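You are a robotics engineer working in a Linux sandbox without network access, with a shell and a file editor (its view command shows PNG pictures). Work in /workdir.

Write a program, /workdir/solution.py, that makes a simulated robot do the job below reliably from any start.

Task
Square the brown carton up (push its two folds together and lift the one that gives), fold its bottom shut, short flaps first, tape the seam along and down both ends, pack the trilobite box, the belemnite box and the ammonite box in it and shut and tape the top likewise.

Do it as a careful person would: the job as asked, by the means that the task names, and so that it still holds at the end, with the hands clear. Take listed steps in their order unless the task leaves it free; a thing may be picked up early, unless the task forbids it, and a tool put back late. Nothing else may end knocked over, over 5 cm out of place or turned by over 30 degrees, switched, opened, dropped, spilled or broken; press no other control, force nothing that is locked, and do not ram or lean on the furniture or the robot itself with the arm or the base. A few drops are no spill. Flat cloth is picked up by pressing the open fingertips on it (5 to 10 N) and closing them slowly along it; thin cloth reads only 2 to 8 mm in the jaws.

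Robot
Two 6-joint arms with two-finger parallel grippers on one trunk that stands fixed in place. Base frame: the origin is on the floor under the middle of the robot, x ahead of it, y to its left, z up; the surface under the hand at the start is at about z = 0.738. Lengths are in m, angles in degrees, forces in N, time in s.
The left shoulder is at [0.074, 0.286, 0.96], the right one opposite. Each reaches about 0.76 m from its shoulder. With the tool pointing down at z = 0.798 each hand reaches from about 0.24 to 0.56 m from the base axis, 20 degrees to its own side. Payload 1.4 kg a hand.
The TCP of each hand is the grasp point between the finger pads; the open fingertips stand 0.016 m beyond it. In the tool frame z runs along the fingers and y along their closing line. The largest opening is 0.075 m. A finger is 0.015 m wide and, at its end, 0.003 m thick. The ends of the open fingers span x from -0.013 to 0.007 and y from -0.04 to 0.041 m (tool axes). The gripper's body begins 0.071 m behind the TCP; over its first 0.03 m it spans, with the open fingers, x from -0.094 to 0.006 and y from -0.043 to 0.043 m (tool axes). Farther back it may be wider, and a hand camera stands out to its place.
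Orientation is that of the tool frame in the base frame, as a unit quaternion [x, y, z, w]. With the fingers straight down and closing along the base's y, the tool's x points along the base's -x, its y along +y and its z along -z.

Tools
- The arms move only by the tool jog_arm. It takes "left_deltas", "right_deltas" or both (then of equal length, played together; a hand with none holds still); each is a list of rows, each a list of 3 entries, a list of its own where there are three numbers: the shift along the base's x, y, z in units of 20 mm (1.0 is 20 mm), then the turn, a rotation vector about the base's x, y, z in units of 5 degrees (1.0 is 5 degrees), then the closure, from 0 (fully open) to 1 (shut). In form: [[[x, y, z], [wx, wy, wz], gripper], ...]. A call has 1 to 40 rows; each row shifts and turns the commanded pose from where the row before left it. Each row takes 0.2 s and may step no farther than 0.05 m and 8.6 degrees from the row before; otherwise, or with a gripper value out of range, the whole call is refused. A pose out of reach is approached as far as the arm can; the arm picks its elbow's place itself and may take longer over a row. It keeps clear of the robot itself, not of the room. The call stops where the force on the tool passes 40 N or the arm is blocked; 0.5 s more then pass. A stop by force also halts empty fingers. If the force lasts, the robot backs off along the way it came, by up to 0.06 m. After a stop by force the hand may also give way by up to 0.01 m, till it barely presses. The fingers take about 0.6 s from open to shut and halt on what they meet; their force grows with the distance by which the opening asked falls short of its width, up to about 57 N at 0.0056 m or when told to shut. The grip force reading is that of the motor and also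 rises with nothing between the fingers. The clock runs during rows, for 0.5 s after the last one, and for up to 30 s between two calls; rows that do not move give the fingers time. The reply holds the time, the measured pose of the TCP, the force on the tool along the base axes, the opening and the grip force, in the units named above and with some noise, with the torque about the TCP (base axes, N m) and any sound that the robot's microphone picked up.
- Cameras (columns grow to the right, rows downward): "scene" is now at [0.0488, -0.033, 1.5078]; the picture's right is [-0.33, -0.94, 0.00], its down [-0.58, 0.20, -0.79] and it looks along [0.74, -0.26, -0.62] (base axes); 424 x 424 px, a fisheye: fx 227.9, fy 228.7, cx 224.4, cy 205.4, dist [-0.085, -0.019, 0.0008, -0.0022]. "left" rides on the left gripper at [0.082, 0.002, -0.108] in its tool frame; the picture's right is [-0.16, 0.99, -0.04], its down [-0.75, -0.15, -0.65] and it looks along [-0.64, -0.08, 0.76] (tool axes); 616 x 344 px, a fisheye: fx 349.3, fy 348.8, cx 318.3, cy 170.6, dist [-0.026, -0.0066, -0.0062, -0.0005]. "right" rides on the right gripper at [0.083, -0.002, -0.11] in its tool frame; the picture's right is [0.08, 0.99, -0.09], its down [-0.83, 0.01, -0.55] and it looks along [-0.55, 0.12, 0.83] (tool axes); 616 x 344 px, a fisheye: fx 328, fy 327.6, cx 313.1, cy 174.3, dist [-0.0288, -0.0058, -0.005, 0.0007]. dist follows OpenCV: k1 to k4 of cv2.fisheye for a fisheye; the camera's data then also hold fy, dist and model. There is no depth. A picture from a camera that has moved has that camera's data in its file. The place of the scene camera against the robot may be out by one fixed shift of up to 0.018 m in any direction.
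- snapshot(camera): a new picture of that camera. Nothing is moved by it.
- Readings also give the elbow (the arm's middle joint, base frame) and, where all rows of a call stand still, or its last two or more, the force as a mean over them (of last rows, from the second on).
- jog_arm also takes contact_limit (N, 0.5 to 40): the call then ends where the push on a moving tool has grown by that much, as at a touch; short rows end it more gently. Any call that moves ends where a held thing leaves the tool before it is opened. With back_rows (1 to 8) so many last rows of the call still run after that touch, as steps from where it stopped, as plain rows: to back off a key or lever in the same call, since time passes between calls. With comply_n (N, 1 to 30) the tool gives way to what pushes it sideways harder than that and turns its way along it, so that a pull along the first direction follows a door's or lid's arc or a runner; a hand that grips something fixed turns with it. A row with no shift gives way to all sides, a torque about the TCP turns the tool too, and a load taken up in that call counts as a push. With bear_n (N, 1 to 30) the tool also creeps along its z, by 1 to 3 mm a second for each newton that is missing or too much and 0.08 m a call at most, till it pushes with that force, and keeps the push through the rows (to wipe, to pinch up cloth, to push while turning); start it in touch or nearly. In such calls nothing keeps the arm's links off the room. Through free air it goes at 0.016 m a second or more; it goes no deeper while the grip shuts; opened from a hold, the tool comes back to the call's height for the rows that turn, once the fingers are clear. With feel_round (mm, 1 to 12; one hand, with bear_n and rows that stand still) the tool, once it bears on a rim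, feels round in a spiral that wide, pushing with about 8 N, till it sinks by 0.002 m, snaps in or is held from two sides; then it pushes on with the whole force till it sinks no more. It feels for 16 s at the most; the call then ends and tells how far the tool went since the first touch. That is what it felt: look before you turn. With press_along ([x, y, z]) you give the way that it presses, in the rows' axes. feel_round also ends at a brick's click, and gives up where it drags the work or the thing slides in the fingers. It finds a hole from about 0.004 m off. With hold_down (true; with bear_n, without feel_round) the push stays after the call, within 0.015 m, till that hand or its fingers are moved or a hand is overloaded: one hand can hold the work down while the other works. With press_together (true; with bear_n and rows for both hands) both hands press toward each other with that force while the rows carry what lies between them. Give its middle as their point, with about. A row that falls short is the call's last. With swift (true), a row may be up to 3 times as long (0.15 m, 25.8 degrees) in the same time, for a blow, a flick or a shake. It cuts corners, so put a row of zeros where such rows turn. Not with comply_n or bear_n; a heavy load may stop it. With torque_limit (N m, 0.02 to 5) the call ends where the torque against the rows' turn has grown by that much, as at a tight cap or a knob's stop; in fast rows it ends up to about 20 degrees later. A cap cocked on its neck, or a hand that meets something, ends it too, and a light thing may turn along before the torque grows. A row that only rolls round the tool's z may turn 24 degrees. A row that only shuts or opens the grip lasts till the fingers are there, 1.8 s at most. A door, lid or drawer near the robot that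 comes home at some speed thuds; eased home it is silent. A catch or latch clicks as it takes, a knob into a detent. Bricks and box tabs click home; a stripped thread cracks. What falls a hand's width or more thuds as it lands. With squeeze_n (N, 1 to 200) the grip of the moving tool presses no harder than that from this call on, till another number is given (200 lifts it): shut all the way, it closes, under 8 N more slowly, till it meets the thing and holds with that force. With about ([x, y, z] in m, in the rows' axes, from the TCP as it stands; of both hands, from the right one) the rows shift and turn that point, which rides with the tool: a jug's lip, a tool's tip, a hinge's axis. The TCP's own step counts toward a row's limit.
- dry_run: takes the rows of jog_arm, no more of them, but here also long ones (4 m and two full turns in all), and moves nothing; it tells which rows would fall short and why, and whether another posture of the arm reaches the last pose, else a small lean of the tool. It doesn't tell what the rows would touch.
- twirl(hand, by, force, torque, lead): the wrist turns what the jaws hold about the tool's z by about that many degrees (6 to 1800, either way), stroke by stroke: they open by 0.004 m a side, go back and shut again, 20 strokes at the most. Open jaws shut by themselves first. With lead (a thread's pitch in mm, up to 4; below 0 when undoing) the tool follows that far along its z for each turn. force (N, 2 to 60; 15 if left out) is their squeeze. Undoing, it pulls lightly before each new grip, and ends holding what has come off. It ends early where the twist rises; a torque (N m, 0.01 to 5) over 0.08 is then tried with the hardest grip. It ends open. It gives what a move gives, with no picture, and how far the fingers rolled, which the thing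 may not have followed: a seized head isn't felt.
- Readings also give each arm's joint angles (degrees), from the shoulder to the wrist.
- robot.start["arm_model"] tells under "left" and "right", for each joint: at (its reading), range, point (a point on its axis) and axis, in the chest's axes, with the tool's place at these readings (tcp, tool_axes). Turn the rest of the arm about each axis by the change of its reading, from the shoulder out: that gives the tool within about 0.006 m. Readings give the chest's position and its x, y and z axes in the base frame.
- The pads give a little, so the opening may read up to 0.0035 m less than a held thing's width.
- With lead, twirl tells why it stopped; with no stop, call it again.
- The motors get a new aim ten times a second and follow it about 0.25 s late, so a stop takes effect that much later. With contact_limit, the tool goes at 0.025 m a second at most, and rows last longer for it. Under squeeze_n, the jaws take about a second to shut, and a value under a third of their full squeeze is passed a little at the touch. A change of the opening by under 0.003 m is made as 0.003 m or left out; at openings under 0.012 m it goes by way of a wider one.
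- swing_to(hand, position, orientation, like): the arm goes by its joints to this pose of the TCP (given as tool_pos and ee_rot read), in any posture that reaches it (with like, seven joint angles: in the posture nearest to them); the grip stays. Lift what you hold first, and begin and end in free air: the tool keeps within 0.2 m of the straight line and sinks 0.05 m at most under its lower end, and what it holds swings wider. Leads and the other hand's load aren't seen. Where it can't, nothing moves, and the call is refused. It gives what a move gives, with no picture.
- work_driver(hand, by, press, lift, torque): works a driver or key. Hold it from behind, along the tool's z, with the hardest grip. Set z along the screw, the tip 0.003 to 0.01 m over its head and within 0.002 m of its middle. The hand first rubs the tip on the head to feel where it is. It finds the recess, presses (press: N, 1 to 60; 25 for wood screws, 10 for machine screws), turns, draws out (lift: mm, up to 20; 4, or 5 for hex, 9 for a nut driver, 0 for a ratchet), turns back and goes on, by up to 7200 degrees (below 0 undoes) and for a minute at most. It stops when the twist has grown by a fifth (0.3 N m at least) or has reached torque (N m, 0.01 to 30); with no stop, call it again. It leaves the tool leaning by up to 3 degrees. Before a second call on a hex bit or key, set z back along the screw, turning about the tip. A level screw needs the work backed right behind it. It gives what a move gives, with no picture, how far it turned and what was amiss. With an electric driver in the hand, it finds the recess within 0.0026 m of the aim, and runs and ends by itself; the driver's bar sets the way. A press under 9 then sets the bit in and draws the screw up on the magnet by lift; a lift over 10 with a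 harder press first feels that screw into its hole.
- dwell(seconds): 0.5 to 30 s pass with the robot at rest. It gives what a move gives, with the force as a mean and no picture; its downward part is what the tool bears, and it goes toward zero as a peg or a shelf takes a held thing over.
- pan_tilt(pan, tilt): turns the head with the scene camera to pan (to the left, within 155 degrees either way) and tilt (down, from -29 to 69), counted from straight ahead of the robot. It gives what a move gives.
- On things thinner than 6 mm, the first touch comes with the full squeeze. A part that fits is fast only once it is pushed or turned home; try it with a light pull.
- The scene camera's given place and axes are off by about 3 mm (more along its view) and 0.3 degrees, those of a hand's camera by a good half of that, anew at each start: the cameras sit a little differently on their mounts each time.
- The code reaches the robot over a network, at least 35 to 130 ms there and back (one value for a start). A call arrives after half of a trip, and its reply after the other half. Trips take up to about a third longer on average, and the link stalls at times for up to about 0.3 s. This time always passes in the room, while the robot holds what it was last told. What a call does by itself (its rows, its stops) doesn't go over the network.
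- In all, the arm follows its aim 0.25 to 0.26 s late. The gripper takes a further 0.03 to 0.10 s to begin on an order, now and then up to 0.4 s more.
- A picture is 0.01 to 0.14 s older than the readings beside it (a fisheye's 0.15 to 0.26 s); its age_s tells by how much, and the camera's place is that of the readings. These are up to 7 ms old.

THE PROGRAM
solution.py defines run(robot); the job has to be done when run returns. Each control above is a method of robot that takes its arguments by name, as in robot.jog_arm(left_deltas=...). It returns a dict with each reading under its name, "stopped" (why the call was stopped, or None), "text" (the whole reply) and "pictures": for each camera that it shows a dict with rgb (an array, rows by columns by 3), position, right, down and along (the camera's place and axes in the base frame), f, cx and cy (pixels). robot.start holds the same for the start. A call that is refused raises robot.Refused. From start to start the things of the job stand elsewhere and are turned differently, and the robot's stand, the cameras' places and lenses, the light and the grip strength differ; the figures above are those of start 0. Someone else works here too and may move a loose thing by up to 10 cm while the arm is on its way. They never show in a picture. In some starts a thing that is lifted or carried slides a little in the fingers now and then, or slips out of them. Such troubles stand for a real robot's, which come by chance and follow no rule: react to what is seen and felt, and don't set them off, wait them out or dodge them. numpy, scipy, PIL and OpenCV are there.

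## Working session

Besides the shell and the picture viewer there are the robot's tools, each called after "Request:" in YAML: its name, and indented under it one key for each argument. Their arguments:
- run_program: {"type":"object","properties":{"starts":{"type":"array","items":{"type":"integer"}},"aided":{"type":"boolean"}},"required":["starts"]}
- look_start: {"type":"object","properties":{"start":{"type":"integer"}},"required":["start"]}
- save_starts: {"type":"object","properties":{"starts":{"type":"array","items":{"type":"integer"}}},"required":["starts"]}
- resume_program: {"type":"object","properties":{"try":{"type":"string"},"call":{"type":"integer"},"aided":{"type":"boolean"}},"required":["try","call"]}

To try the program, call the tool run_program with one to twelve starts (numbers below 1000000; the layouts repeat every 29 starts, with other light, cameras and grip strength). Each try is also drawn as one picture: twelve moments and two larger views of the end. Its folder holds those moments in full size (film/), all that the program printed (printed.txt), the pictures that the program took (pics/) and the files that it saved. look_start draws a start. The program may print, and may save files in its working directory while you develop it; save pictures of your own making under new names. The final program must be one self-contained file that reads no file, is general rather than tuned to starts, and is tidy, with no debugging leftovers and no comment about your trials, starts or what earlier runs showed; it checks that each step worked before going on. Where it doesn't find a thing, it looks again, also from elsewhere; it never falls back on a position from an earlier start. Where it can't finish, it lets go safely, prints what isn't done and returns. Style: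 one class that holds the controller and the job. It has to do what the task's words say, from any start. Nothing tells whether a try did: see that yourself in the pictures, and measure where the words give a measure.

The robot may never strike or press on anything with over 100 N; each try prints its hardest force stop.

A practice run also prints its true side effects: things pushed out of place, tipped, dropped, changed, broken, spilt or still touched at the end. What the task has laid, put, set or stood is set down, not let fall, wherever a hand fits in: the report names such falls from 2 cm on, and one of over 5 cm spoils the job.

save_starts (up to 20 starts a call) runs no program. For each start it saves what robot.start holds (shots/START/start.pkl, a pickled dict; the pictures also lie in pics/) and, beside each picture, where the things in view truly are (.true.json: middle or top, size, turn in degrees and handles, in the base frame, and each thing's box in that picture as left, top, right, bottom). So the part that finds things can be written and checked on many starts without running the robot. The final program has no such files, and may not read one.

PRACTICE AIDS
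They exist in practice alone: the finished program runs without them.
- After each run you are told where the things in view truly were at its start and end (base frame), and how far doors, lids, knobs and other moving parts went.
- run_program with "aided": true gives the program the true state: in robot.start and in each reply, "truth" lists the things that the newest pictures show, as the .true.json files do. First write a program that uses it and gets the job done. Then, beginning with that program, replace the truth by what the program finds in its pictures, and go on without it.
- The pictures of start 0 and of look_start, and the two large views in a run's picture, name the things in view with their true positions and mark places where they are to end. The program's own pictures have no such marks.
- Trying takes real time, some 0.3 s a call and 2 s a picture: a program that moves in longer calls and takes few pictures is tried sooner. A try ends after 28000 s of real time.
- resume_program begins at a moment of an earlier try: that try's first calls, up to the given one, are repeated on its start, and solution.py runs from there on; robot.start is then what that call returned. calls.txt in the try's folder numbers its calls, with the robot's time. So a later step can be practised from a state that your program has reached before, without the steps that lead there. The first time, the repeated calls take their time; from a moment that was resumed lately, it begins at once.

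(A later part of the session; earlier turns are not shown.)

Request:
run_program:
  starts: [2030,2042,2035,2046,2048,2036,2045,2049]
  aided: true

```text
start 2030: the program ran to its end; ended at 329 s after 175 calls; force stops 0; side effects: loan back bottom is still touched; loan front bottom is still touched; picture: runs/091_start2030/film.png
truly, at the start (base frame, m): brown carton middle [0.427, -0.273, 0.74], turned -99.0 degrees; trilobite box middle [0.584, 0.052, 0.765], turned -33.0 degrees; brown carton inside top [0.387, -0.267, 0.811], turned -99.0 degrees; belemnite box middle [0.483, -0.1, 0.765], turned -117.0 degrees; ammonite box middle [0.539, -0.035, 0.765], turned 148.0 degrees; brown carton left bottom flap middle [0.355, -0.231, 0.746], turned to 0.0 degrees (shut 90.0, open 0.0); brown carton front bottom flap middle [0.346, -0.26, 0.74], turned to 0.0 degrees (shut 90.0, open 0.0); brown carton left wall middle [0.431, -0.243, 0.746], turned to 2.0 degrees (shut 90.0, open 0.0); brown carton back bottom flap middle [0.325, -0.399, 0.748], turned to 0.0 degrees (shut 90.0, open 0.0); brown carton left top flap middle [0.508, -0.255, 0.746], turned to 0.0 degrees (shut 90.0, open 0.0); brown carton back wall middle [0.405, -0.411, 0.748], turned to 178.0 degrees (shut 90.0, open 0.0); brown carton front top flap middle [0.507, -0.285, 0.74], turned to 0.0 degrees (shut 90.0, open 0.0); brown carton right bottom flap middle [0.324, -0.429, 0.742], turned to -0.0 degrees (shut 90.0, open 0.0); brown carton back top flap middle [0.486, -0.423, 0.748], turned to 0.0 degrees (shut 90.0, open 0.0); loan board middle [0.533, -0.029, 0.744], turned 153.0 degrees
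truly, at the end (base frame, m): brown carton middle [0.39, -0.361, 0.854], turned -66.0 degrees; trilobite box middle [0.584, 0.052, 0.765], turned -33.0 degrees; brown carton inside top [0.456, -0.332, 0.894], turned -66.0 degrees; belemnite box middle [0.483, -0.1, 0.765], turned -117.0 degrees; ammonite box middle [0.539, -0.035, 0.765], turned 148.0 degrees; brown carton right bottom flap middle [0.485, -0.394, 0.896], turned to 90.0 degrees (shut 90.0, open 0.0); brown carton left bottom flap middle [0.43, -0.274, 0.896], turned to 90.0 degrees (shut 90.0, open 0.0); brown carton back bottom flap middle [0.491, -0.322, 0.9], turned to 90.3 degrees (shut 90.0, open 0.0); brown carton front bottom flap middle [0.42, -0.348, 0.914], turned to 66.3 degrees (shut 90.0, open 0.0); brown carton right wall middle [0.498, -0.428, 0.854], turned to 87.8 degrees (shut 90.0, open 0.0); brown carton left wall middle [0.416, -0.241, 0.854], turned to 87.8 degrees (shut 90.0, open 0.0); brown carton back wall middle [0.524, -0.308, 0.854], turned to 92.2 degrees (shut 90.0, open 0.0); brown carton right top flap middle [0.498, -0.428, 0.777], turned to -0.0 degrees (shut 90.0, open 0.0); brown carton left top flap middle [0.416, -0.241, 0.777], turned to 0.0 degrees (shut 90.0, open 0.0); brown carton back top flap middle [0.521, -0.309, 0.773], turned to 5.7 degrees (shut 90.0, open 0.0); brown carton front top flap middle [0.389, -0.361, 0.773], turned to -2.1 degrees (shut 90.0, open 0.0)
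truly, parts that move: brown carton left bottom flap turns from 90 (shut) to 0 (open) degrees: 0 at the start, 0 to 104.5 on the way, 90 at the end; brown carton front bottom flap turns from 90 (shut) to 0 (open) degrees: 0 at the start, 0 to 85.5 on the way, 66.3 at the end; brown carton left wall turns from 90 (shut) to 0 (open) degrees: 2 at the start, 2 to 135 on the way, 87.8 at the end; brown carton back bottom flap turns from 90 (shut) to 0 (open) degrees: 0 at the start, -8.2 to 90.3 on the way, 90.3 at the end; brown carton left top flap turns from 90 (shut) to 0 (open) degrees: 0 at the start, 0 to 0 on the way, 0 at the end; brown carton back wall turns from 90 (shut) to 0 (open) degrees: 178 at the start, 45 to 178 on the way, 92.2 at the end; brown carton front top flap turns from 90 (shut) to 0 (open) degrees: 0 at the start, -3.2 to 1.4 on the way, -2.1 at the end; brown carton right bottom flap turns from 90 (shut) to 0 (open) degrees: -0 at the start, -0 to 112 on the way, 90 at the end

start 2042: the program ran to its end; ended at 1214 s after 658 calls; force stops 0; side effects: none; picture: runs/091_start2042/film.png
truly, at the start (base frame, m): brown carton middle [0.499, -0.235, 0.747], turned -108.0 degrees; trilobite box middle [0.531, -0.029, 0.773], turned 16.0 degrees; brown carton inside top [0.461, -0.223, 0.819], turned -108.0 degrees; belemnite box middle [0.628, -0.05, 0.773], turned 108.0 degrees; ammonite box middle [0.451, -0.056, 0.773], turned -70.0 degrees; brown carton front bottom flap middle [0.421, -0.211, 0.747], turned to 0.0 degrees (shut 90.0, open 0.0); brown carton left bottom flap middle [0.434, -0.183, 0.754], turned to 0.0 degrees (shut 90.0, open 0.0); brown carton back bottom flap middle [0.378, -0.344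, 0.756], turned to 0.0 degrees (shut 90.0, open 0.0); brown carton right bottom flap middle [0.373, -0.374, 0.75], turned to -0.0 degrees (shut 90.0, open 0.0); brown carton left wall middle [0.508, -0.207, 0.754], turned to 2.0 degrees (shut 90.0, open 0.0); brown carton back wall middle [0.456, -0.369, 0.756], turned to 178.0 degrees (shut 90.0, open 0.0); brown carton left top flap middle [0.581, -0.23, 0.754], turned to 0.0 degrees (shut 90.0, open 0.0); brown carton front top flap middle [0.576, -0.26, 0.747], turned to 0.0 degrees (shut 90.0, open 0.0); brown carton back top flap middle [0.533, -0.393, 0.756], turned to 0.0 degrees (shut 90.0, open 0.0); loan board middle [0.537, -0.045, 0.752], turned 91.0 degrees
truly, at the end (base frame, m): brown carton middle [0.54, -0.25, 0.793], turned -85.0 degrees; belemnite box middle [0.494, -0.324, 0.772], turned -174.0 degrees; ammonite box middle [0.484, -0.261, 0.768], turned -175.0 degrees; brown carton left top flap middle [0.464, -0.194, 0.835], turned to 90.0 degrees (shut 90.0, open 0.0); red tape gun middle [0.47, -0.664, 0.774], turned -5.0 degrees; brown carton front top flap middle [0.504, -0.253, 0.838], turned to 90.3 degrees (shut 90.0, open 0.0); brown carton back top flap middle [0.433, -0.266, 0.838], turned to 90.3 degrees (shut 90.0, open 0.0); brown carton left wall middle [0.459, -0.158, 0.793], turned to 87.3 degrees (shut 90.0, open 0.0); brown carton right top flap middle [0.473, -0.326, 0.835], turned to 90.0 degrees (shut 90.0, open 0.0); brown carton back wall middle [0.397, -0.27, 0.793], turned to 92.7 degrees (shut 90.0, open 0.0); brown carton back bottom flap middle [0.433, -0.266, 0.747], turned to 90.0 degrees (shut 90.0, open 0.0); brown carton right wall middle [0.478, -0.361,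 0.793], turned to 87.3 degrees (shut 90.0, open 0.0); brown carton right bottom flap middle [0.473, -0.326, 0.751], turned to 89.7 degrees (shut 90.0, open 0.0); loan board middle [0.537, -0.045, 0.752], turned 91.0 degrees; polishing cloth middle [0.568, -0.896, 0.773], its own corners [[0.553, -0.879, 0.746], [0.581, -0.99, 0.754], [0.596, -0.839, 0.798], [0.6, -0.78, 0.746]], 19% lying open; carton leaflet middle [0.81, -0.362, 0.878], turned -95.0 degrees
truly, parts that move: brown carton front bottom flap turns from 90 (shut) to 0 (open) degrees: 0 at the start, 0 to 90.4 on the way, 90 at the end; brown carton left bottom flap turns from 90 (shut) to 0 (open) degrees: 0 at the start, -0.2 to 112 on the way, 89.7 at the end; brown carton back bottom flap turns from 90 (shut) to 0 (open) degrees: 0 at the start, -11.1 to 90.4 on the way, 90 at the end; brown carton right bottom flap turns from 90 (shut) to 0 (open) degrees: -0 at the start, -0 to 114.8 on the way, 89.7 at the end; brown carton left wall turns from 90 (shut) to 0 (open) degrees: 2 at the start, 2 to 135 on the way, 87.3 at the end; brown carton back wall turns from 90 (shut) to 0 (open) degrees: 178 at the start, 45 to 178 on the way, 92.7 at the end; brown carton left top flap turns from 90 (shut) to 0 (open) degrees: 0 at the start, -0.4 to 110.9 on the way, 90 at the end; brown carton front top flap turns from 90 (shut) to 0 (open) degrees: 0 at the start, -5.5 to 90.4 on the way, 90.3 at the end

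start 2035: the program ran to its end; ended at 240 s after 135 calls; force stops 0; side effects: none; picture: runs/091_start2035/film.png
truly, at the start (base frame, m): brown carton middle [0.332, -0.206, 0.745], turned -66.0 degrees; trilobite box middle [0.439, 0.026, 0.77], turned -91.0 degrees; brown carton inside top [0.296, -0.222, 0.817], turned -66.0 degrees; belemnite box middle [0.358, 0.02, 0.77], turned 78.0 degrees; ammonite box middle [0.263, 0.024, 0.77], turned -103.0 degrees; loan board middle [0.35, 0.023, 0.75], turned -97.0 degrees; brown carton left bottom flap middle [0.249, -0.211, 0.751], turned to 0.0 degrees (shut 90.0, open 0.0); brown carton front bottom flap middle [0.258, -0.24, 0.745], turned to 0.0 degrees (shut 90.0, open 0.0); brown carton left wall middle [0.319, -0.179, 0.751], turned to 2.0 degrees (shut 90.0, open 0.0); brown carton back bottom flap middle [0.316, -0.367, 0.754], turned to 0.0 degrees (shut 90.0, open 0.0); brown carton left top flap middle [0.39, -0.146, 0.751], turned to 0.0 degrees (shut 90.0, open 0.0); brown carton back wall middle [0.39, -0.333, 0.754], turned to 178.0 degrees (shut 90.0, open 0.0); brown carton front top flap middle [0.406, -0.172, 0.745], turned to 0.0 degrees (shut 90.0, open 0.0); brown carton back top flap middle [0.464, -0.3, 0.754], turned to 0.0 degrees (shut 90.0, open 0.0); carton leaflet middle [0.653, -0.329, 0.876], turned -87.0 degrees; red tape gun middle [0.294, -0.609, 0.772], turned 6.0 degrees
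truly, at the end (base frame, m): brown carton middle [0.363, -0.249, 0.86], turned -74.0 degrees; trilobite box middle [0.439, 0.026, 0.77], turned -91.0 degrees; brown carton inside top [0.432, -0.228, 0.899], turned -74.0 degrees; belemnite box middle [0.358, 0.02, 0.77], turned 78.0 degrees; ammonite box middle [0.263, 0.024, 0.77], turned -103.0 degrees; brown carton right bottom flap middle [0.456, -0.305, 0.925], turned to 47.9 degrees (shut 90.0, open 0.0); brown carton front bottom flap middle [0.362, -0.249, 0.941], turned to -1.4 degrees (shut 90.0, open 0.0); brown carton back bottom flap middle [0.504, -0.217, 0.941], turned to -1.5 degrees (shut 90.0, open 0.0); brown carton right wall middle [0.462, -0.331, 0.86], turned to 85.9 degrees (shut 90.0, open 0.0); brown carton left bottom flap middle [0.405, -0.135, 0.937], turned to -0.0 degrees (shut 90.0, open 0.0); brown carton back wall middle [0.503, -0.218, 0.86], turned to 94.1 degrees (shut 90.0, open 0.0); brown carton left wall middle [0.405, -0.135, 0.86], turned to 85.9 degrees (shut 90.0, open 0.0); brown carton right top flap middle [0.462, -0.331, 0.782], turned to -0.0 degrees (shut 90.0, open 0.0); brown carton front top flap middle [0.363, -0.249, 0.778], turned to 0.3 degrees (shut 90.0, open 0.0); brown carton back top flap middle [0.503, -0.218, 0.778], turned to 1.0 degrees (shut 90.0, open 0.0); carton leaflet middle [0.653, -0.329, 0.876], turned -87.0 degrees
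truly, parts that move: brown carton left bottom flap turns from 90 (shut) to 0 (open) degrees: 0 at the start, 0 to 0 on the way, -0 at the end; brown carton front bottom flap turns from 90 (shut) to 0 (open) degrees: 0 at the start, -3.1 to 0.5 on the way, -1.4 at the end; brown carton left wall turns from 90 (shut) to 0 (open) degrees: 2 at the start, 2 to 135 on the way, 85.9 at the end; brown carton back bottom flap turns from 90 (shut) to 0 (open) degrees: 0 at the start, -8.7 to 0.8 on the way, -1.5 at the end; brown carton left top flap turns from 90 (shut) to 0 (open) degrees: 0 at the start, 0 to 0 on the way, 0 at the end; brown carton back wall turns from 90 (shut) to 0 (open) degrees: 178 at the start, 45 to 178 on the way, 94.1 at the end; brown carton front top flap turns from 90 (shut) to 0 (open) degrees: 0 at the start, -0.9 to 1.7 on the way, 0.3 at the end; brown carton back top flap turns from 90 (shut) to 0 (open) degrees: 0 at the start, 0 to 2.9 on the way, 1 at the end

start 2046: the program ran to its end; ended at 936 s after 501 calls; force stops 0; side effects: none; picture: runs/091_start2046/film.png
truly, at the start (base frame, m): brown carton middle [0.285, -0.112, 0.735], turned -88.0 degrees; trilobite box middle [0.354, 0.083, 0.76], turned 94.0 degrees; brown carton inside top [0.245, -0.113, 0.807], turned -88.0 degrees; belemnite box middle [0.424, 0.095, 0.76], turned 78.0 degrees; ammonite box middle [0.285, 0.062, 0.76], turned -94.0 degrees; loan board middle [0.348, 0.08, 0.739], turned 97.0 degrees; brown carton left wall middle [0.284, -0.082, 0.741], turned to 2.0 degrees (shut 90.0, open 0.0); brown carton left top flap middle [0.361, -0.079, 0.741], turned to 0.0 degrees (shut 90.0, open 0.0); brown carton front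 top flap middle [0.366, -0.109, 0.735], turned to 0.0 degrees (shut 90.0, open 0.0); brown carton left bottom flap middle [0.206, -0.085, 0.741], turned to 0.0 degrees (shut 90.0, open 0.0); brown carton front bottom flap middle [0.204, -0.115, 0.735], turned to 0.0 degrees (shut 90.0, open 0.0); brown carton back wall middle [0.29, -0.252, 0.744], turned to 178.0 degrees (shut 90.0, open 0.0); brown carton back top flap middle [0.372, -0.248, 0.744], turned to 0.0 degrees (shut 90.0, open 0.0); brown carton back bottom flap middle [0.209, -0.255, 0.744], turned to 0.0 degrees (shut 90.0, open 0.0); carton leaflet middle [0.61, -0.11, 0.866], turned -83.0 degrees
truly, at the end (base frame, m): brown carton middle [0.454, -0.22, 0.781], turned -88.0 degrees; trilobite box middle [0.408, -0.164, 0.759], turned -179.0 degrees; belemnite box middle [0.405, -0.293, 0.759], turned -179.0 degrees; ammonite box middle [0.408, -0.226, 0.755], turned 0.0 degrees; brown carton left top flap middle [0.382, -0.16, 0.822], turned to 90.0 degrees (shut 90.0, open 0.0); brown carton back top flap middle [0.347, -0.23, 0.826], turned to 90.3 degrees (shut 90.0, open 0.0); brown carton front top flap middle [0.419, -0.222, 0.826], turned to 90.3 degrees (shut 90.0, open 0.0); brown carton left wall middle [0.379, -0.124, 0.781], turned to 87.3 degrees (shut 90.0, open 0.0); brown carton back wall middle [0.311, -0.231, 0.781], turned to 92.7 degrees (shut 90.0, open 0.0); brown carton left bottom flap middle [0.382, -0.16, 0.739], turned to 89.7 degrees (shut 90.0, open 0.0); brown carton back bottom flap middle [0.347, -0.23, 0.735], turned to 90.0 degrees (shut 90.0, open 0.0); brown carton front bottom flap middle [0.419, -0.222, 0.735], turned to 90.0 degrees (shut 90.0, open 0.0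); carton leaflet middle [0.641, -0.098, 0.866], turned -77.0 degrees; loan board middle [0.348, 0.08, 0.739], turned 97.0 degrees; red tape gun middle [0.38, -0.524, 0.762], turned -18.0 degrees
truly, parts that move: brown carton left wall turns from 90 (shut) to 0 (open) degrees: 2 at the start, 2 to 135 on the way, 87.3 at the end; brown carton left top flap turns from 90 (shut) to 0 (open) degrees: 0 at the start, -1.1 to 107.9 on the way, 90 at the end; brown carton front top flap turns from 90 (shut) to 0 (open) degrees: 0 at the start, -4.8 to 90.3 on the way, 90.3 at the end; brown carton left bottom flap turns from 90 (shut) to 0 (open) degrees: 0 at the start, 0 to 111.3 on the way, 89.7 at the end; brown carton front bottom flap turns from 90 (shut) to 0 (open) degrees: 0 at the start, -0.9 to 90.4 on the way, 90 at the end; brown carton back wall turns from 90 (shut) to 0 (open) degrees: 178 at the start, 45 to 178 on the way, 92.7 at the end; brown carton back top flap turns from 90 (shut) to 0 (open) degrees: 0 at the start, -1.7 to 90.4 on the way, 90.3 at the end; brown carton back bottom flap turns from 90 (shut) to 0 (open) degrees: 0 at the start, -6.2 to 90.3 on the way, 90 at the end

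start 2048: the program ran to its end; ended at 957 s after 518 calls; force stops 0; side effects: none; picture: runs/091_start2048/film.png
truly, at the start (base frame, m): brown carton middle [0.45, 0.003, 0.751], turned 0.0 degrees; trilobite box middle [0.471, 0.222, 0.775], turned -5.0 degrees; brown carton inside top [0.451, -0.036, 0.823], turned 0.0 degrees; belemnite box middle [0.387, 0.216, 0.775], turned 88.0 degrees; ammonite box middle [0.561, 0.201, 0.775], turned 104.0 degrees; brown carton left bottom flap middle [0.421, -0.074, 0.758], turned to 0.0 degrees (shut 90.0, open 0.0); brown carton left wall middle [0.42, 0.003, 0.758], turned to 2.0 degrees (shut 90.0, open 0.0); loan board middle [0.473, 0.211, 0.755], turned -88.0 degrees; brown carton front bottom flap middle [0.451, -0.078, 0.751], turned to 0.0 degrees (shut 90.0, open 0.0); brown carton left top flap middle [0.42, 0.081, 0.758], turned to 0.0 degrees (shut 90.0, open 0.0); brown carton front top flap middle [0.45, 0.085, 0.751], turned to 0.0 degrees (shut 90.0, open 0.0); brown carton back top flap middle [0.59, 0.086, 0.76], turned to 0.0 degrees (shut 90.0, open 0.0); brown carton back bottom flap middle [0.591, -0.077, 0.76], turned to 0.0 degrees (shut 90.0, open 0.0); brown carton back wall middle [0.59, 0.005, 0.76], turned to 178.0 degrees (shut 90.0, open 0.0)
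truly, at the end (base frame, m): brown carton middle [0.551, -0.185, 0.797], turned -80.0 degrees; ammonite box middle [0.502, -0.198, 0.771], turned 10.0 degrees; brown carton left top flap middle [0.47, -0.134, 0.839], turned to 90.0 degrees (shut 90.0, open 0.0); brown carton back top flap middle [0.445, -0.207, 0.843], turned to 90.3 degrees (shut 90.0, open 0.0); brown carton front top flap middle [0.516, -0.191, 0.843], turned to 90.3 degrees (shut 90.0, open 0.0); red tape gun middle [0.477, -0.429, 0.779], turned -15.0 degrees; brown carton left wall middle [0.463, -0.099, 0.797], turned to 88.7 degrees (shut 90.0, open 0.0); brown carton back wall middle [0.41, -0.213, 0.797], turned to 91.3 degrees (shut 90.0, open 0.0); brown carton right top flap middle [0.492, -0.264, 0.839], turned to 90.0 degrees (shut 90.0, open 0.0); brown carton right wall middle [0.498, -0.299, 0.797], turned to 88.7 degrees (shut 90.0, open 0.0); polishing cloth middle [0.622, -0.687, 0.772], its own corners [[0.607, -0.672, 0.751], [0.645, -0.778, 0.757], [0.647, -0.63, 0.789], [0.642, -0.569, 0.751]], 19% lying open; carton leaflet middle [0.799, -0.1, 0.882], turned -91.0 degrees; loan board middle [0.473, 0.211, 0.756], turned -88.0 degrees
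truly, parts that move: brown carton left bottom flap turns from 90 (shut) to 0 (open) degrees: 0 at the start, 0 to 110.1 on the way, 89.7 at the end; brown carton left wall turns from 90 (shut) to 0 (open) degrees: 2 at the start, 2 to 135 on the way, 88.7 at the end; brown carton front bottom flap turns from 90 (shut) to 0 (open) degrees: 0 at the start, -0.1 to 90.4 on the way, 90 at the end; brown carton left top flap turns from 90 (shut) to 0 (open) degrees: 0 at the start, 0 to 112.8 on the way, 90 at the end; brown carton front top flap turns from 90 (shut) to 0 (open) degrees: 0 at the start, -5.8 to 90.4 on the way, 90.3 at the end; brown carton back top flap turns from 90 (shut) to 0 (open) degrees: 0 at the start, -1.7 to 90.4 on the way, 90.3 at the end; brown carton back bottom flap turns from 90 (shut) to 0 (open) degrees: 0 at the start, -10.2 to 90.4 on the way, 90 at the end; brown carton back wall turns from 90 (shut) to 0 (open) degrees: 178 at the start, 45 to 178 on the way, 91.3 at the end

start 2036: the program ran to its end; ended at 879 s after 470 calls; force stops 0; side effects: none; picture: runs/091_start2036/film.png
truly, at the start (base frame, m): brown carton middle [0.322, -0.213, 0.744], turned -88.0 degrees; trilobite box middle [0.426, -0.037, 0.769], turned 37.0 degrees; brown carton inside top [0.283, -0.214, 0.815], turned -88.0 degrees; belemnite box middle [0.347, -0.005, 0.769], turned 65.0 degrees; ammonite box middle [0.281, 0.032, 0.769], turned -108.0 degrees; loan board middle [0.347, -0.005, 0.748], turned -112.0 degrees; brown carton left wall middle [0.321, -0.182, 0.75], turned to 2.0 degrees (shut 90.0, open 0.0); brown carton back wall middle [0.327, -0.352, 0.752], turned to 178.0 degrees (shut 90.0, open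 0.0); brown carton left top flap middle [0.399, -0.18, 0.75], turned to 0.0 degrees (shut 90.0, open 0.0); brown carton front top flap middle [0.404, -0.21, 0.744], turned to 0.0 degrees (shut 90.0, open 0.0); brown carton back top flap middle [0.408, -0.35, 0.752], turned to 0.0 degrees (shut 90.0, open 0.0); brown carton left bottom flap middle [0.244, -0.185, 0.75], turned to 0.0 degrees (shut 90.0, open 0.0); brown carton front bottom flap middle [0.241, -0.215, 0.744], turned to 0.0 degrees (shut 90.0, open 0.0); brown carton back bottom flap middle [0.246, -0.355, 0.752], turned to 0.0 degrees (shut 90.0, open 0.0); carton leaflet middle [0.638, -0.354, 0.875], turned -109.0 degrees; red tape gun middle [0.284, -0.607, 0.771], turned -14.0 degrees
truly, at the end (base frame, m): brown carton middle [0.474, -0.259, 0.789], turned -86.0 degrees; trilobite box middle [0.412, -0.2, 0.768], turned -173.0 degrees; brown carton inside top [0.402, -0.264, 0.75], turned -86.0 degrees; belemnite box middle [0.431, -0.326, 0.768], turned -176.0 degrees; ammonite box middle [0.423, -0.264, 0.764], turned 4.0 degrees; brown carton left top flap middle [0.399, -0.2, 0.831], turned to 90.0 degrees (shut 90.0, open 0.0); brown carton front top flap middle [0.438, -0.261, 0.835], turned to 90.3 degrees (shut 90.0, open 0.0); brown carton back top flap middle [0.366, -0.271, 0.835], turned to 90.3 degrees (shut 90.0, open 0.0); red tape gun middle [0.285, -0.61, 0.771], turned -13.0 degrees; brown carton left wall middle [0.395, -0.165, 0.789], turned to 87.9 degrees (shut 90.0, open 0.0); brown carton right top flap middle [0.406, -0.332, 0.831], turned to 90.0 degrees (shut 90.0, open 0.0); brown carton back wall middle [0.331, -0.274, 0.789], turned to 92.1 degrees (shut 90.0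, open 0.0); brown carton left bottom flap middle [0.399, -0.2, 0.747], turned to 89.7 degrees (shut 90.0, open 0.0); brown carton front bottom flap middle [0.438, -0.261, 0.744], turned to 90.0 degrees (shut 90.0, open 0.0); brown carton back bottom flap middle [0.366, -0.271, 0.744], turned to 90.0 degrees (shut 90.0, open 0.0); brown carton right wall middle [0.409, -0.368, 0.789], turned to 87.9 degrees (shut 90.0, open 0.0)
truly, parts that move: brown carton left wall turns from 90 (shut) to 0 (open) degrees: 2 at the start, 2 to 135 on the way, 87.9 at the end; brown carton back wall turns from 90 (shut) to 0 (open) degrees: 178 at the start, 45 to 178 on the way, 92.1 at the end; brown carton left top flap turns from 90 (shut) to 0 (open) degrees: 0 at the start, 0 to 108.5 on the way, 90 at the end; brown carton front top flap turns from 90 (shut) to 0 (open) degrees: 0 at the start, -4.3 to 90.4 on the way, 90.3 at the end; brown carton back top flap turns from 90 (shut) to 0 (open) degrees: 0 at the start, -6.6 to 90.4 on the way, 90.3 at the end; brown carton left bottom flap turns from 90 (shut) to 0 (open) degrees: 0 at the start, 0 to 106 on the way, 89.7 at the end; brown carton front bottom flap turns from 90 (shut) to 0 (open) degrees: 0 at the start, -0.2 to 90.4 on the way, 90 at the end; brown carton back bottom flap turns from 90 (shut) to 0 (open) degrees: 0 at the start, -5.6 to 90.3 on the way, 90 at the end

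start 2045: the program ran to its end; ended at 941 s after 511 calls; force stops 0; side effects: none; picture: runs/091_start2045/film.png
truly, at the start (base frame, m): trilobite box middle [0.422, -0.025, 0.763], turned 166.0 degrees; brown carton inside top [0.429, -0.219, 0.812], turned -115.0 degrees; belemnite box middle [0.59, -0.066, 0.763], turned -103.0 degrees; ammonite box middle [0.508, -0.037, 0.763], turned -103.0 degrees; brown carton back bottom flap middle [0.333, -0.329, 0.749], turned to 0.0 degrees (shut 90.0, open 0.0); brown carton right bottom flap middle [0.324, -0.358, 0.743], turned to -0.0 degrees (shut 90.0, open 0.0); brown carton back wall middle [0.407, -0.363, 0.749], turned to 178.0 degrees (shut 90.0, open 0.0); brown carton front bottom flap middle [0.391, -0.202, 0.74], turned to 0.0 degrees (shut 90.0, open 0.0); brown carton left bottom flap middle [0.407, -0.176, 0.747], turned to 0.0 degrees (shut 90.0, open 0.0); loan board middle [0.501, -0.047, 0.745], turned 75.0 degrees; brown carton left wall middle [0.478, -0.208, 0.747], turned to 2.0 degrees (shut 90.0, open 0.0); brown carton back top flap middle [0.481, -0.397, 0.749], turned to 0.0 degrees (shut 90.0, open 0.0); brown carton front top flap middle [0.539, -0.269, 0.74], turned to 0.0 degrees (shut 90.0, open 0.0); brown carton left top flap middle [0.548, -0.24, 0.747], turned to 0.0 degrees (shut 90.0, open 0.0)
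truly, at the end (base frame, m): brown carton middle [0.522, -0.245, 0.786], turned -84.0 degrees; ammonite box middle [0.465, -0.257, 0.759], turned -174.0 degrees; brown carton left top flap middle [0.446, -0.189, 0.828], turned to 90.0 degrees (shut 90.0, open 0.0); red tape gun middle [0.445, -0.663, 0.768], turned -4.0 degrees; brown carton front top flap middle [0.487, -0.249, 0.831], turned to 90.3 degrees (shut 90.0, open 0.0); brown carton back top flap middle [0.416, -0.262, 0.831], turned to 90.3 degrees (shut 90.0, open 0.0); brown carton left wall middle [0.441, -0.154, 0.786], turned to 87.6 degrees (shut 90.0, open 0.0); brown carton right top flap middle [0.457, -0.321, 0.828], turned to 90.0 degrees (shut 90.0, open 0.0); brown carton back wall middle [0.38, -0.265, 0.786], turned to 92.4 degrees (shut 90.0, open 0.0); brown carton back bottom flap middle [0.416, -0.262, 0.74], turned to 90.0 degrees (shut 90.0, open 0.0); brown carton right wall middle [0.461, -0.357, 0.786], turned to 87.6 degrees (shut 90.0, open 0.0); brown carton right bottom flap middle [0.457, -0.321, 0.744], turned to 89.7 degrees (shut 90.0, open 0.0); loan board middle [0.501, -0.046, 0.745], turned 75.0 degrees; polishing cloth middle [0.545, -0.9, 0.766], its own corners [[0.531, -0.884, 0.74], [0.559, -0.994, 0.747], [0.574, -0.843, 0.791], [0.577, -0.785, 0.739]], 19% lying open; carton leaflet middle [0.785, -0.365, 0.871], turned -95.0 degrees
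truly, parts that move: brown carton back bottom flap turns from 90 (shut) to 0 (open) degrees: 0 at the start, -6 to 90.4 on the way, 90 at the end; brown carton right bottom flap turns from 90 (shut) to 0 (open) degrees: -0 at the start, -0 to 117 on the way, 89.7 at the end; brown carton back wall turns from 90 (shut) to 0 (open) degrees: 178 at the start, 45 to 178 on the way, 92.4 at the end; brown carton front bottom flap turns from 90 (shut) to 0 (open) degrees: 0 at the start, -0.2 to 90.4 on the way, 90 at the end; brown carton left bottom flap turns from 90 (shut) to 0 (open) degrees: 0 at the start, 0 to 109.2 on the way, 89.7 at the end; brown carton left wall turns from 90 (shut) to 0 (open) degrees: 2 at the start, 2 to 135 on the way, 87.6 at the end; brown carton back top flap turns from 90 (shut) to 0 (open) degrees: 0 at the start, -7.4 to 90.4 on the way, 90.3 at the end; brown carton front top flap turns from 90 (shut) to 0 (open) degrees: 0 at the start, -5.1 to 90.4 on the way, 90.3 at the end

start 2049: the program ran to its end; ended at 323 s after 151 calls; force stops 0; side effects: none; picture: runs/091_start2049/film.png
truly, at the start (base frame, m): brown carton middle [0.356, -0.187, 0.747], turned -85.0 degrees; trilobite box middle [0.32, 0.047, 0.772], turned 100.0 degrees; brown carton inside top [0.316, -0.19, 0.819], turned -85.0 degrees; belemnite box middle [0.244, 0.003, 0.772], turned -57.0 degrees; ammonite box middle [0.406, 0.095, 0.772], turned -65.0 degrees; loan board middle [0.32, 0.047, 0.751], turned 120.0 degrees; brown carton front bottom flap middle [0.275, -0.194, 0.747], turned to 0.0 degrees (shut 90.0, open 0.0); brown carton left bottom flap middle [0.276, -0.164, 0.754], turned to 0.0 degrees (shut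 90.0, open 0.0); brown carton left wall middle [0.353, -0.157, 0.754], turned to 2.0 degrees (shut 90.0, open 0.0); brown carton back bottom flap middle [0.287, -0.333, 0.756], turned to 0.0 degrees (shut 90.0, open 0.0); brown carton back wall middle [0.368, -0.326, 0.756], turned to 178.0 degrees (shut 90.0, open 0.0); brown carton front top flap middle [0.437, -0.18, 0.747], turned to 0.0 degrees (shut 90.0, open 0.0); brown carton left top flap middle [0.43, -0.15, 0.754], turned to 0.0 degrees (shut 90.0, open 0.0); brown carton back top flap middle [0.449, -0.319, 0.756], turned to 0.0 degrees (shut 90.0, open 0.0); red tape gun middle [0.333, -0.55, 0.774], turned 15.0 degrees; carton leaflet middle [0.671, -0.286, 0.878], turned -82.0 degrees
truly, at the end (base frame, m): brown carton middle [0.402, -0.181, 0.747], turned -107.0 degrees; trilobite box middle [0.32, 0.047, 0.772], turned 100.0 degrees; brown carton inside top [0.364, -0.169, 0.819], turned -107.0 degrees; belemnite box middle [0.244, 0.003, 0.772], turned -57.0 degrees; ammonite box middle [0.406, 0.095, 0.772], turned -65.0 degrees; brown carton right bottom flap middle [0.277, -0.32, 0.75], turned to -0.0 degrees (shut 90.0, open 0.0); brown carton back wall middle [0.36, -0.315, 0.756], turned to 178.0 degrees (shut 90.0, open 0.0); brown carton back bottom flap middle [0.282, -0.29, 0.756], turned to 0.0 degrees (shut 90.0, open 0.0); brown carton back top flap middle [0.438, -0.339, 0.756], turned to 0.0 degrees (shut 90.0, open 0.0); red tape gun middle [0.368, -0.639, 0.774], turned 9.0 degrees; brown carton front bottom flap middle [0.324, -0.157, 0.747], turned to 0.0 degrees (shut 90.0, open 0.0); brown carton front top flap middle [0.48, -0.206, 0.747], turned to 0.0 degrees (shut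 90.0, open 0.0); brown carton left bottom flap middle [0.337, -0.129, 0.754], turned to 0.0 degrees (shut 90.0, open 0.0); brown carton left wall middle [0.411, -0.153, 0.754], turned to 2.0 degrees (shut 90.0, open 0.0); brown carton left top flap middle [0.485, -0.176, 0.754], turned to 0.0 degrees (shut 90.0, open 0.0)
truly, parts that move: brown carton front bottom flap turns from 90 (shut) to 0 (open) degrees: 0 at the start, 0 to 0 on the way, 0 at the end; brown carton left bottom flap turns from 90 (shut) to 0 (open) degrees: 0 at the start, 0 to 0 on the way, 0 at the end; brown carton left wall turns from 90 (shut) to 0 (open) degrees: 2 at the start, 2 to 2 on the way, 2 at the end; brown carton back bottom flap turns from 90 (shut) to 0 (open) degrees: 0 at the start, 0 to 0 on the way, 0 at the end; brown carton back wall turns from 90 (shut) to 0 (open) degrees: 178 at the start, 178 to 178 on the way, 178 at the end; brown carton front top flap turns from 90 (shut) to 0 (open) degrees: 0 at the start, 0 to 0 on the way, 0 at the end; brown carton left top flap turns from 90 (shut) to 0 (open) degrees: 0 at the start, 0 to 0 on the way, 0 at the end; brown carton back top flap turns from 90 (shut) to 0 (open) degrees: 0 at the start, 0 to 0 on the way, 0 at the end
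```

```bash
cd /workdir && dev/sum 091
```

```text
091_start2030 L0 t329 [30 110 127] err [ 8. -2.] flanks=9 2priseF=3 stands=6 shorts=2 longs=2 priser:gun-15
    86:seen mv27 q0.81 err[8,-8]-1; 171:hold_flaps<fold_flaps STOP  row 7 (left hand): the arm was blocked (hand on something outsid; TROUBLE the long flaps can't be held shut
091_start2035 L5 t240 [30 68 80] err [-1.  -1.5] flanks=3 stands=1 shorts=5
    66:seen mv9 q0.97 err[-8,-17]-1; 70:seen mv3 q0.97 err[-6,-18]-1; TROUBLE the right flap doesn't fold
091_start2036 L6 t878 [30 68 80 143 230 239 251 274 296 319 367 453 DONE] err [2. 0.] flanks=9 longs=5 6is_openF=1 picks=9
    70:seen mv1 q0.57 err[1,4]1; 111:seen mv67 q0.96 err[3,-1]0; tape6/0.56; 184:seen mv53 q0.95 err[4,0]-3; tape0/9.00; 237:seen mv23 q0.94 err[-39,-2]-1; 237:seen mv0 q0.94 err[-39,-2]-1; 237:seen mv41 q0.96 err[2,2]1; tape6/0.17; tape8/0.62
091_start2042 L12 t1213 [30 86 98 166 280 289 301 340 379 401 500 641 DONE] err [4.5 3. ] flanks=15 2priseF=1 shorts=8 longs=5 5lay_stripF=1 strips=7 6is_openF=1 picks=11 12lay_stripF=2
    62:seen mv28 q0.97 err[5,-2]0; 96:seen mv26 q0.96 err[7,1]0; 134:seen mv62 q0.96 err[8,1]0; tape6/0.04; tape8/0.54; tape3/0.37; 287:seen mv20 q0.95 err[-36,4]-1; 287:seen mv2 q0.95 err[-35,4]-1; 287:seen mv43 q0.97 err[8,2]-1; 492:jaws<fold_flaps reach; tape7/0.38; ...; tape7/0.01; tape8/0.44
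091_start2045 L15 t940 [30 69 81 149 234 243 255 278 321 364 412 494 DONE] err [ 2. -1.] flanks=13 longs=5 6is_openF=1 picks=11
    117:seen mv63 q0.95 err[4,-1]0; tape8/0.65; tape3/0.54; 241:seen mv22 q0.91 err[-40,0]-2; 241:seen mv1 q0.91 err[-39,-1]-2; 241:seen mv43 q0.93 err[4,-1]-1; tape6/0.53; tape8/0.57
091_start2046 L16 t936 [30 68 85 133 217 254 266 289 327 349 398 482 DONE] err [-3.  0.] flanks=16 stands=7 6is_openF=3 picks=10 lay_strr:sta-12
    tape6/0.84; tape5/0.34; 224:seen mv27 q0.94 err[-44,-2]0; 224:seen mv1 q0.95 err[-45,-1]0; 226:seen mv4 q0.97 err[-46,2]-1; 229:seen mv13 q0.97 err[-44,2]-2; 231:seen mv0 q0.94 err[-44,2]-2; 237:seen mv79 q0.81 err[-25,25]60; 237:seen mv1 q0.81 err[-25,25]60; 239:seen mv88 q0.95 err[-34,24]-1; 241:seen mv1 q0.96 err[-34,25]-1; ...; 439:seen mv35 q0.92 err[-1,-1]1; tape7/0.86
091_start2048 L18 t956 [30 74 86 149 237 246 247 290 331 369 417 501 DONE] err [-1.  1.] flanks=11 stands=1 longs=5 picks=12
    117:seen mv70 q0.97 err[9,1]-2; 178:jaws<let_go reach; tape8/0.48; tape6/0.44; 244:seen mv69 q0.98 ; 306:jaws<let_go reach; tape8/0.41; 457:seen mv31 q0.93 err[1,-1]0; tape8/0.41
091_start2049 L19 t323 [30 81] err [20. 65.] flanks=4 2priseF=1 stands=7 3is_openF=7
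    79:seen mv26 q0.98 err[20,66]0; 83:seen mv0 q0.98 err[20,66]0; 90:seen mv117 q0.78 err[-76,28]-7; 90:seen mv0 q0.98 err[20,66]0; 93:seen mv0 q0.98 err[20,66]0; 100:seen mv117 q0.79 err[-75,29]-7; 100:seen mv0 q0.98 err[20,66]0; 103:seen mv0 q0.98 err[20,66]0; 110:seen mv111 q0.82 err[-75,33]5; 110:seen mv1 q0.98 err[21,65]0; 113:seen mv0 q0.98 err[21,65]0; ...; 150:seen mv0 q0.98 err[20,66]0; TROUBLE the carton can't be stood up
```

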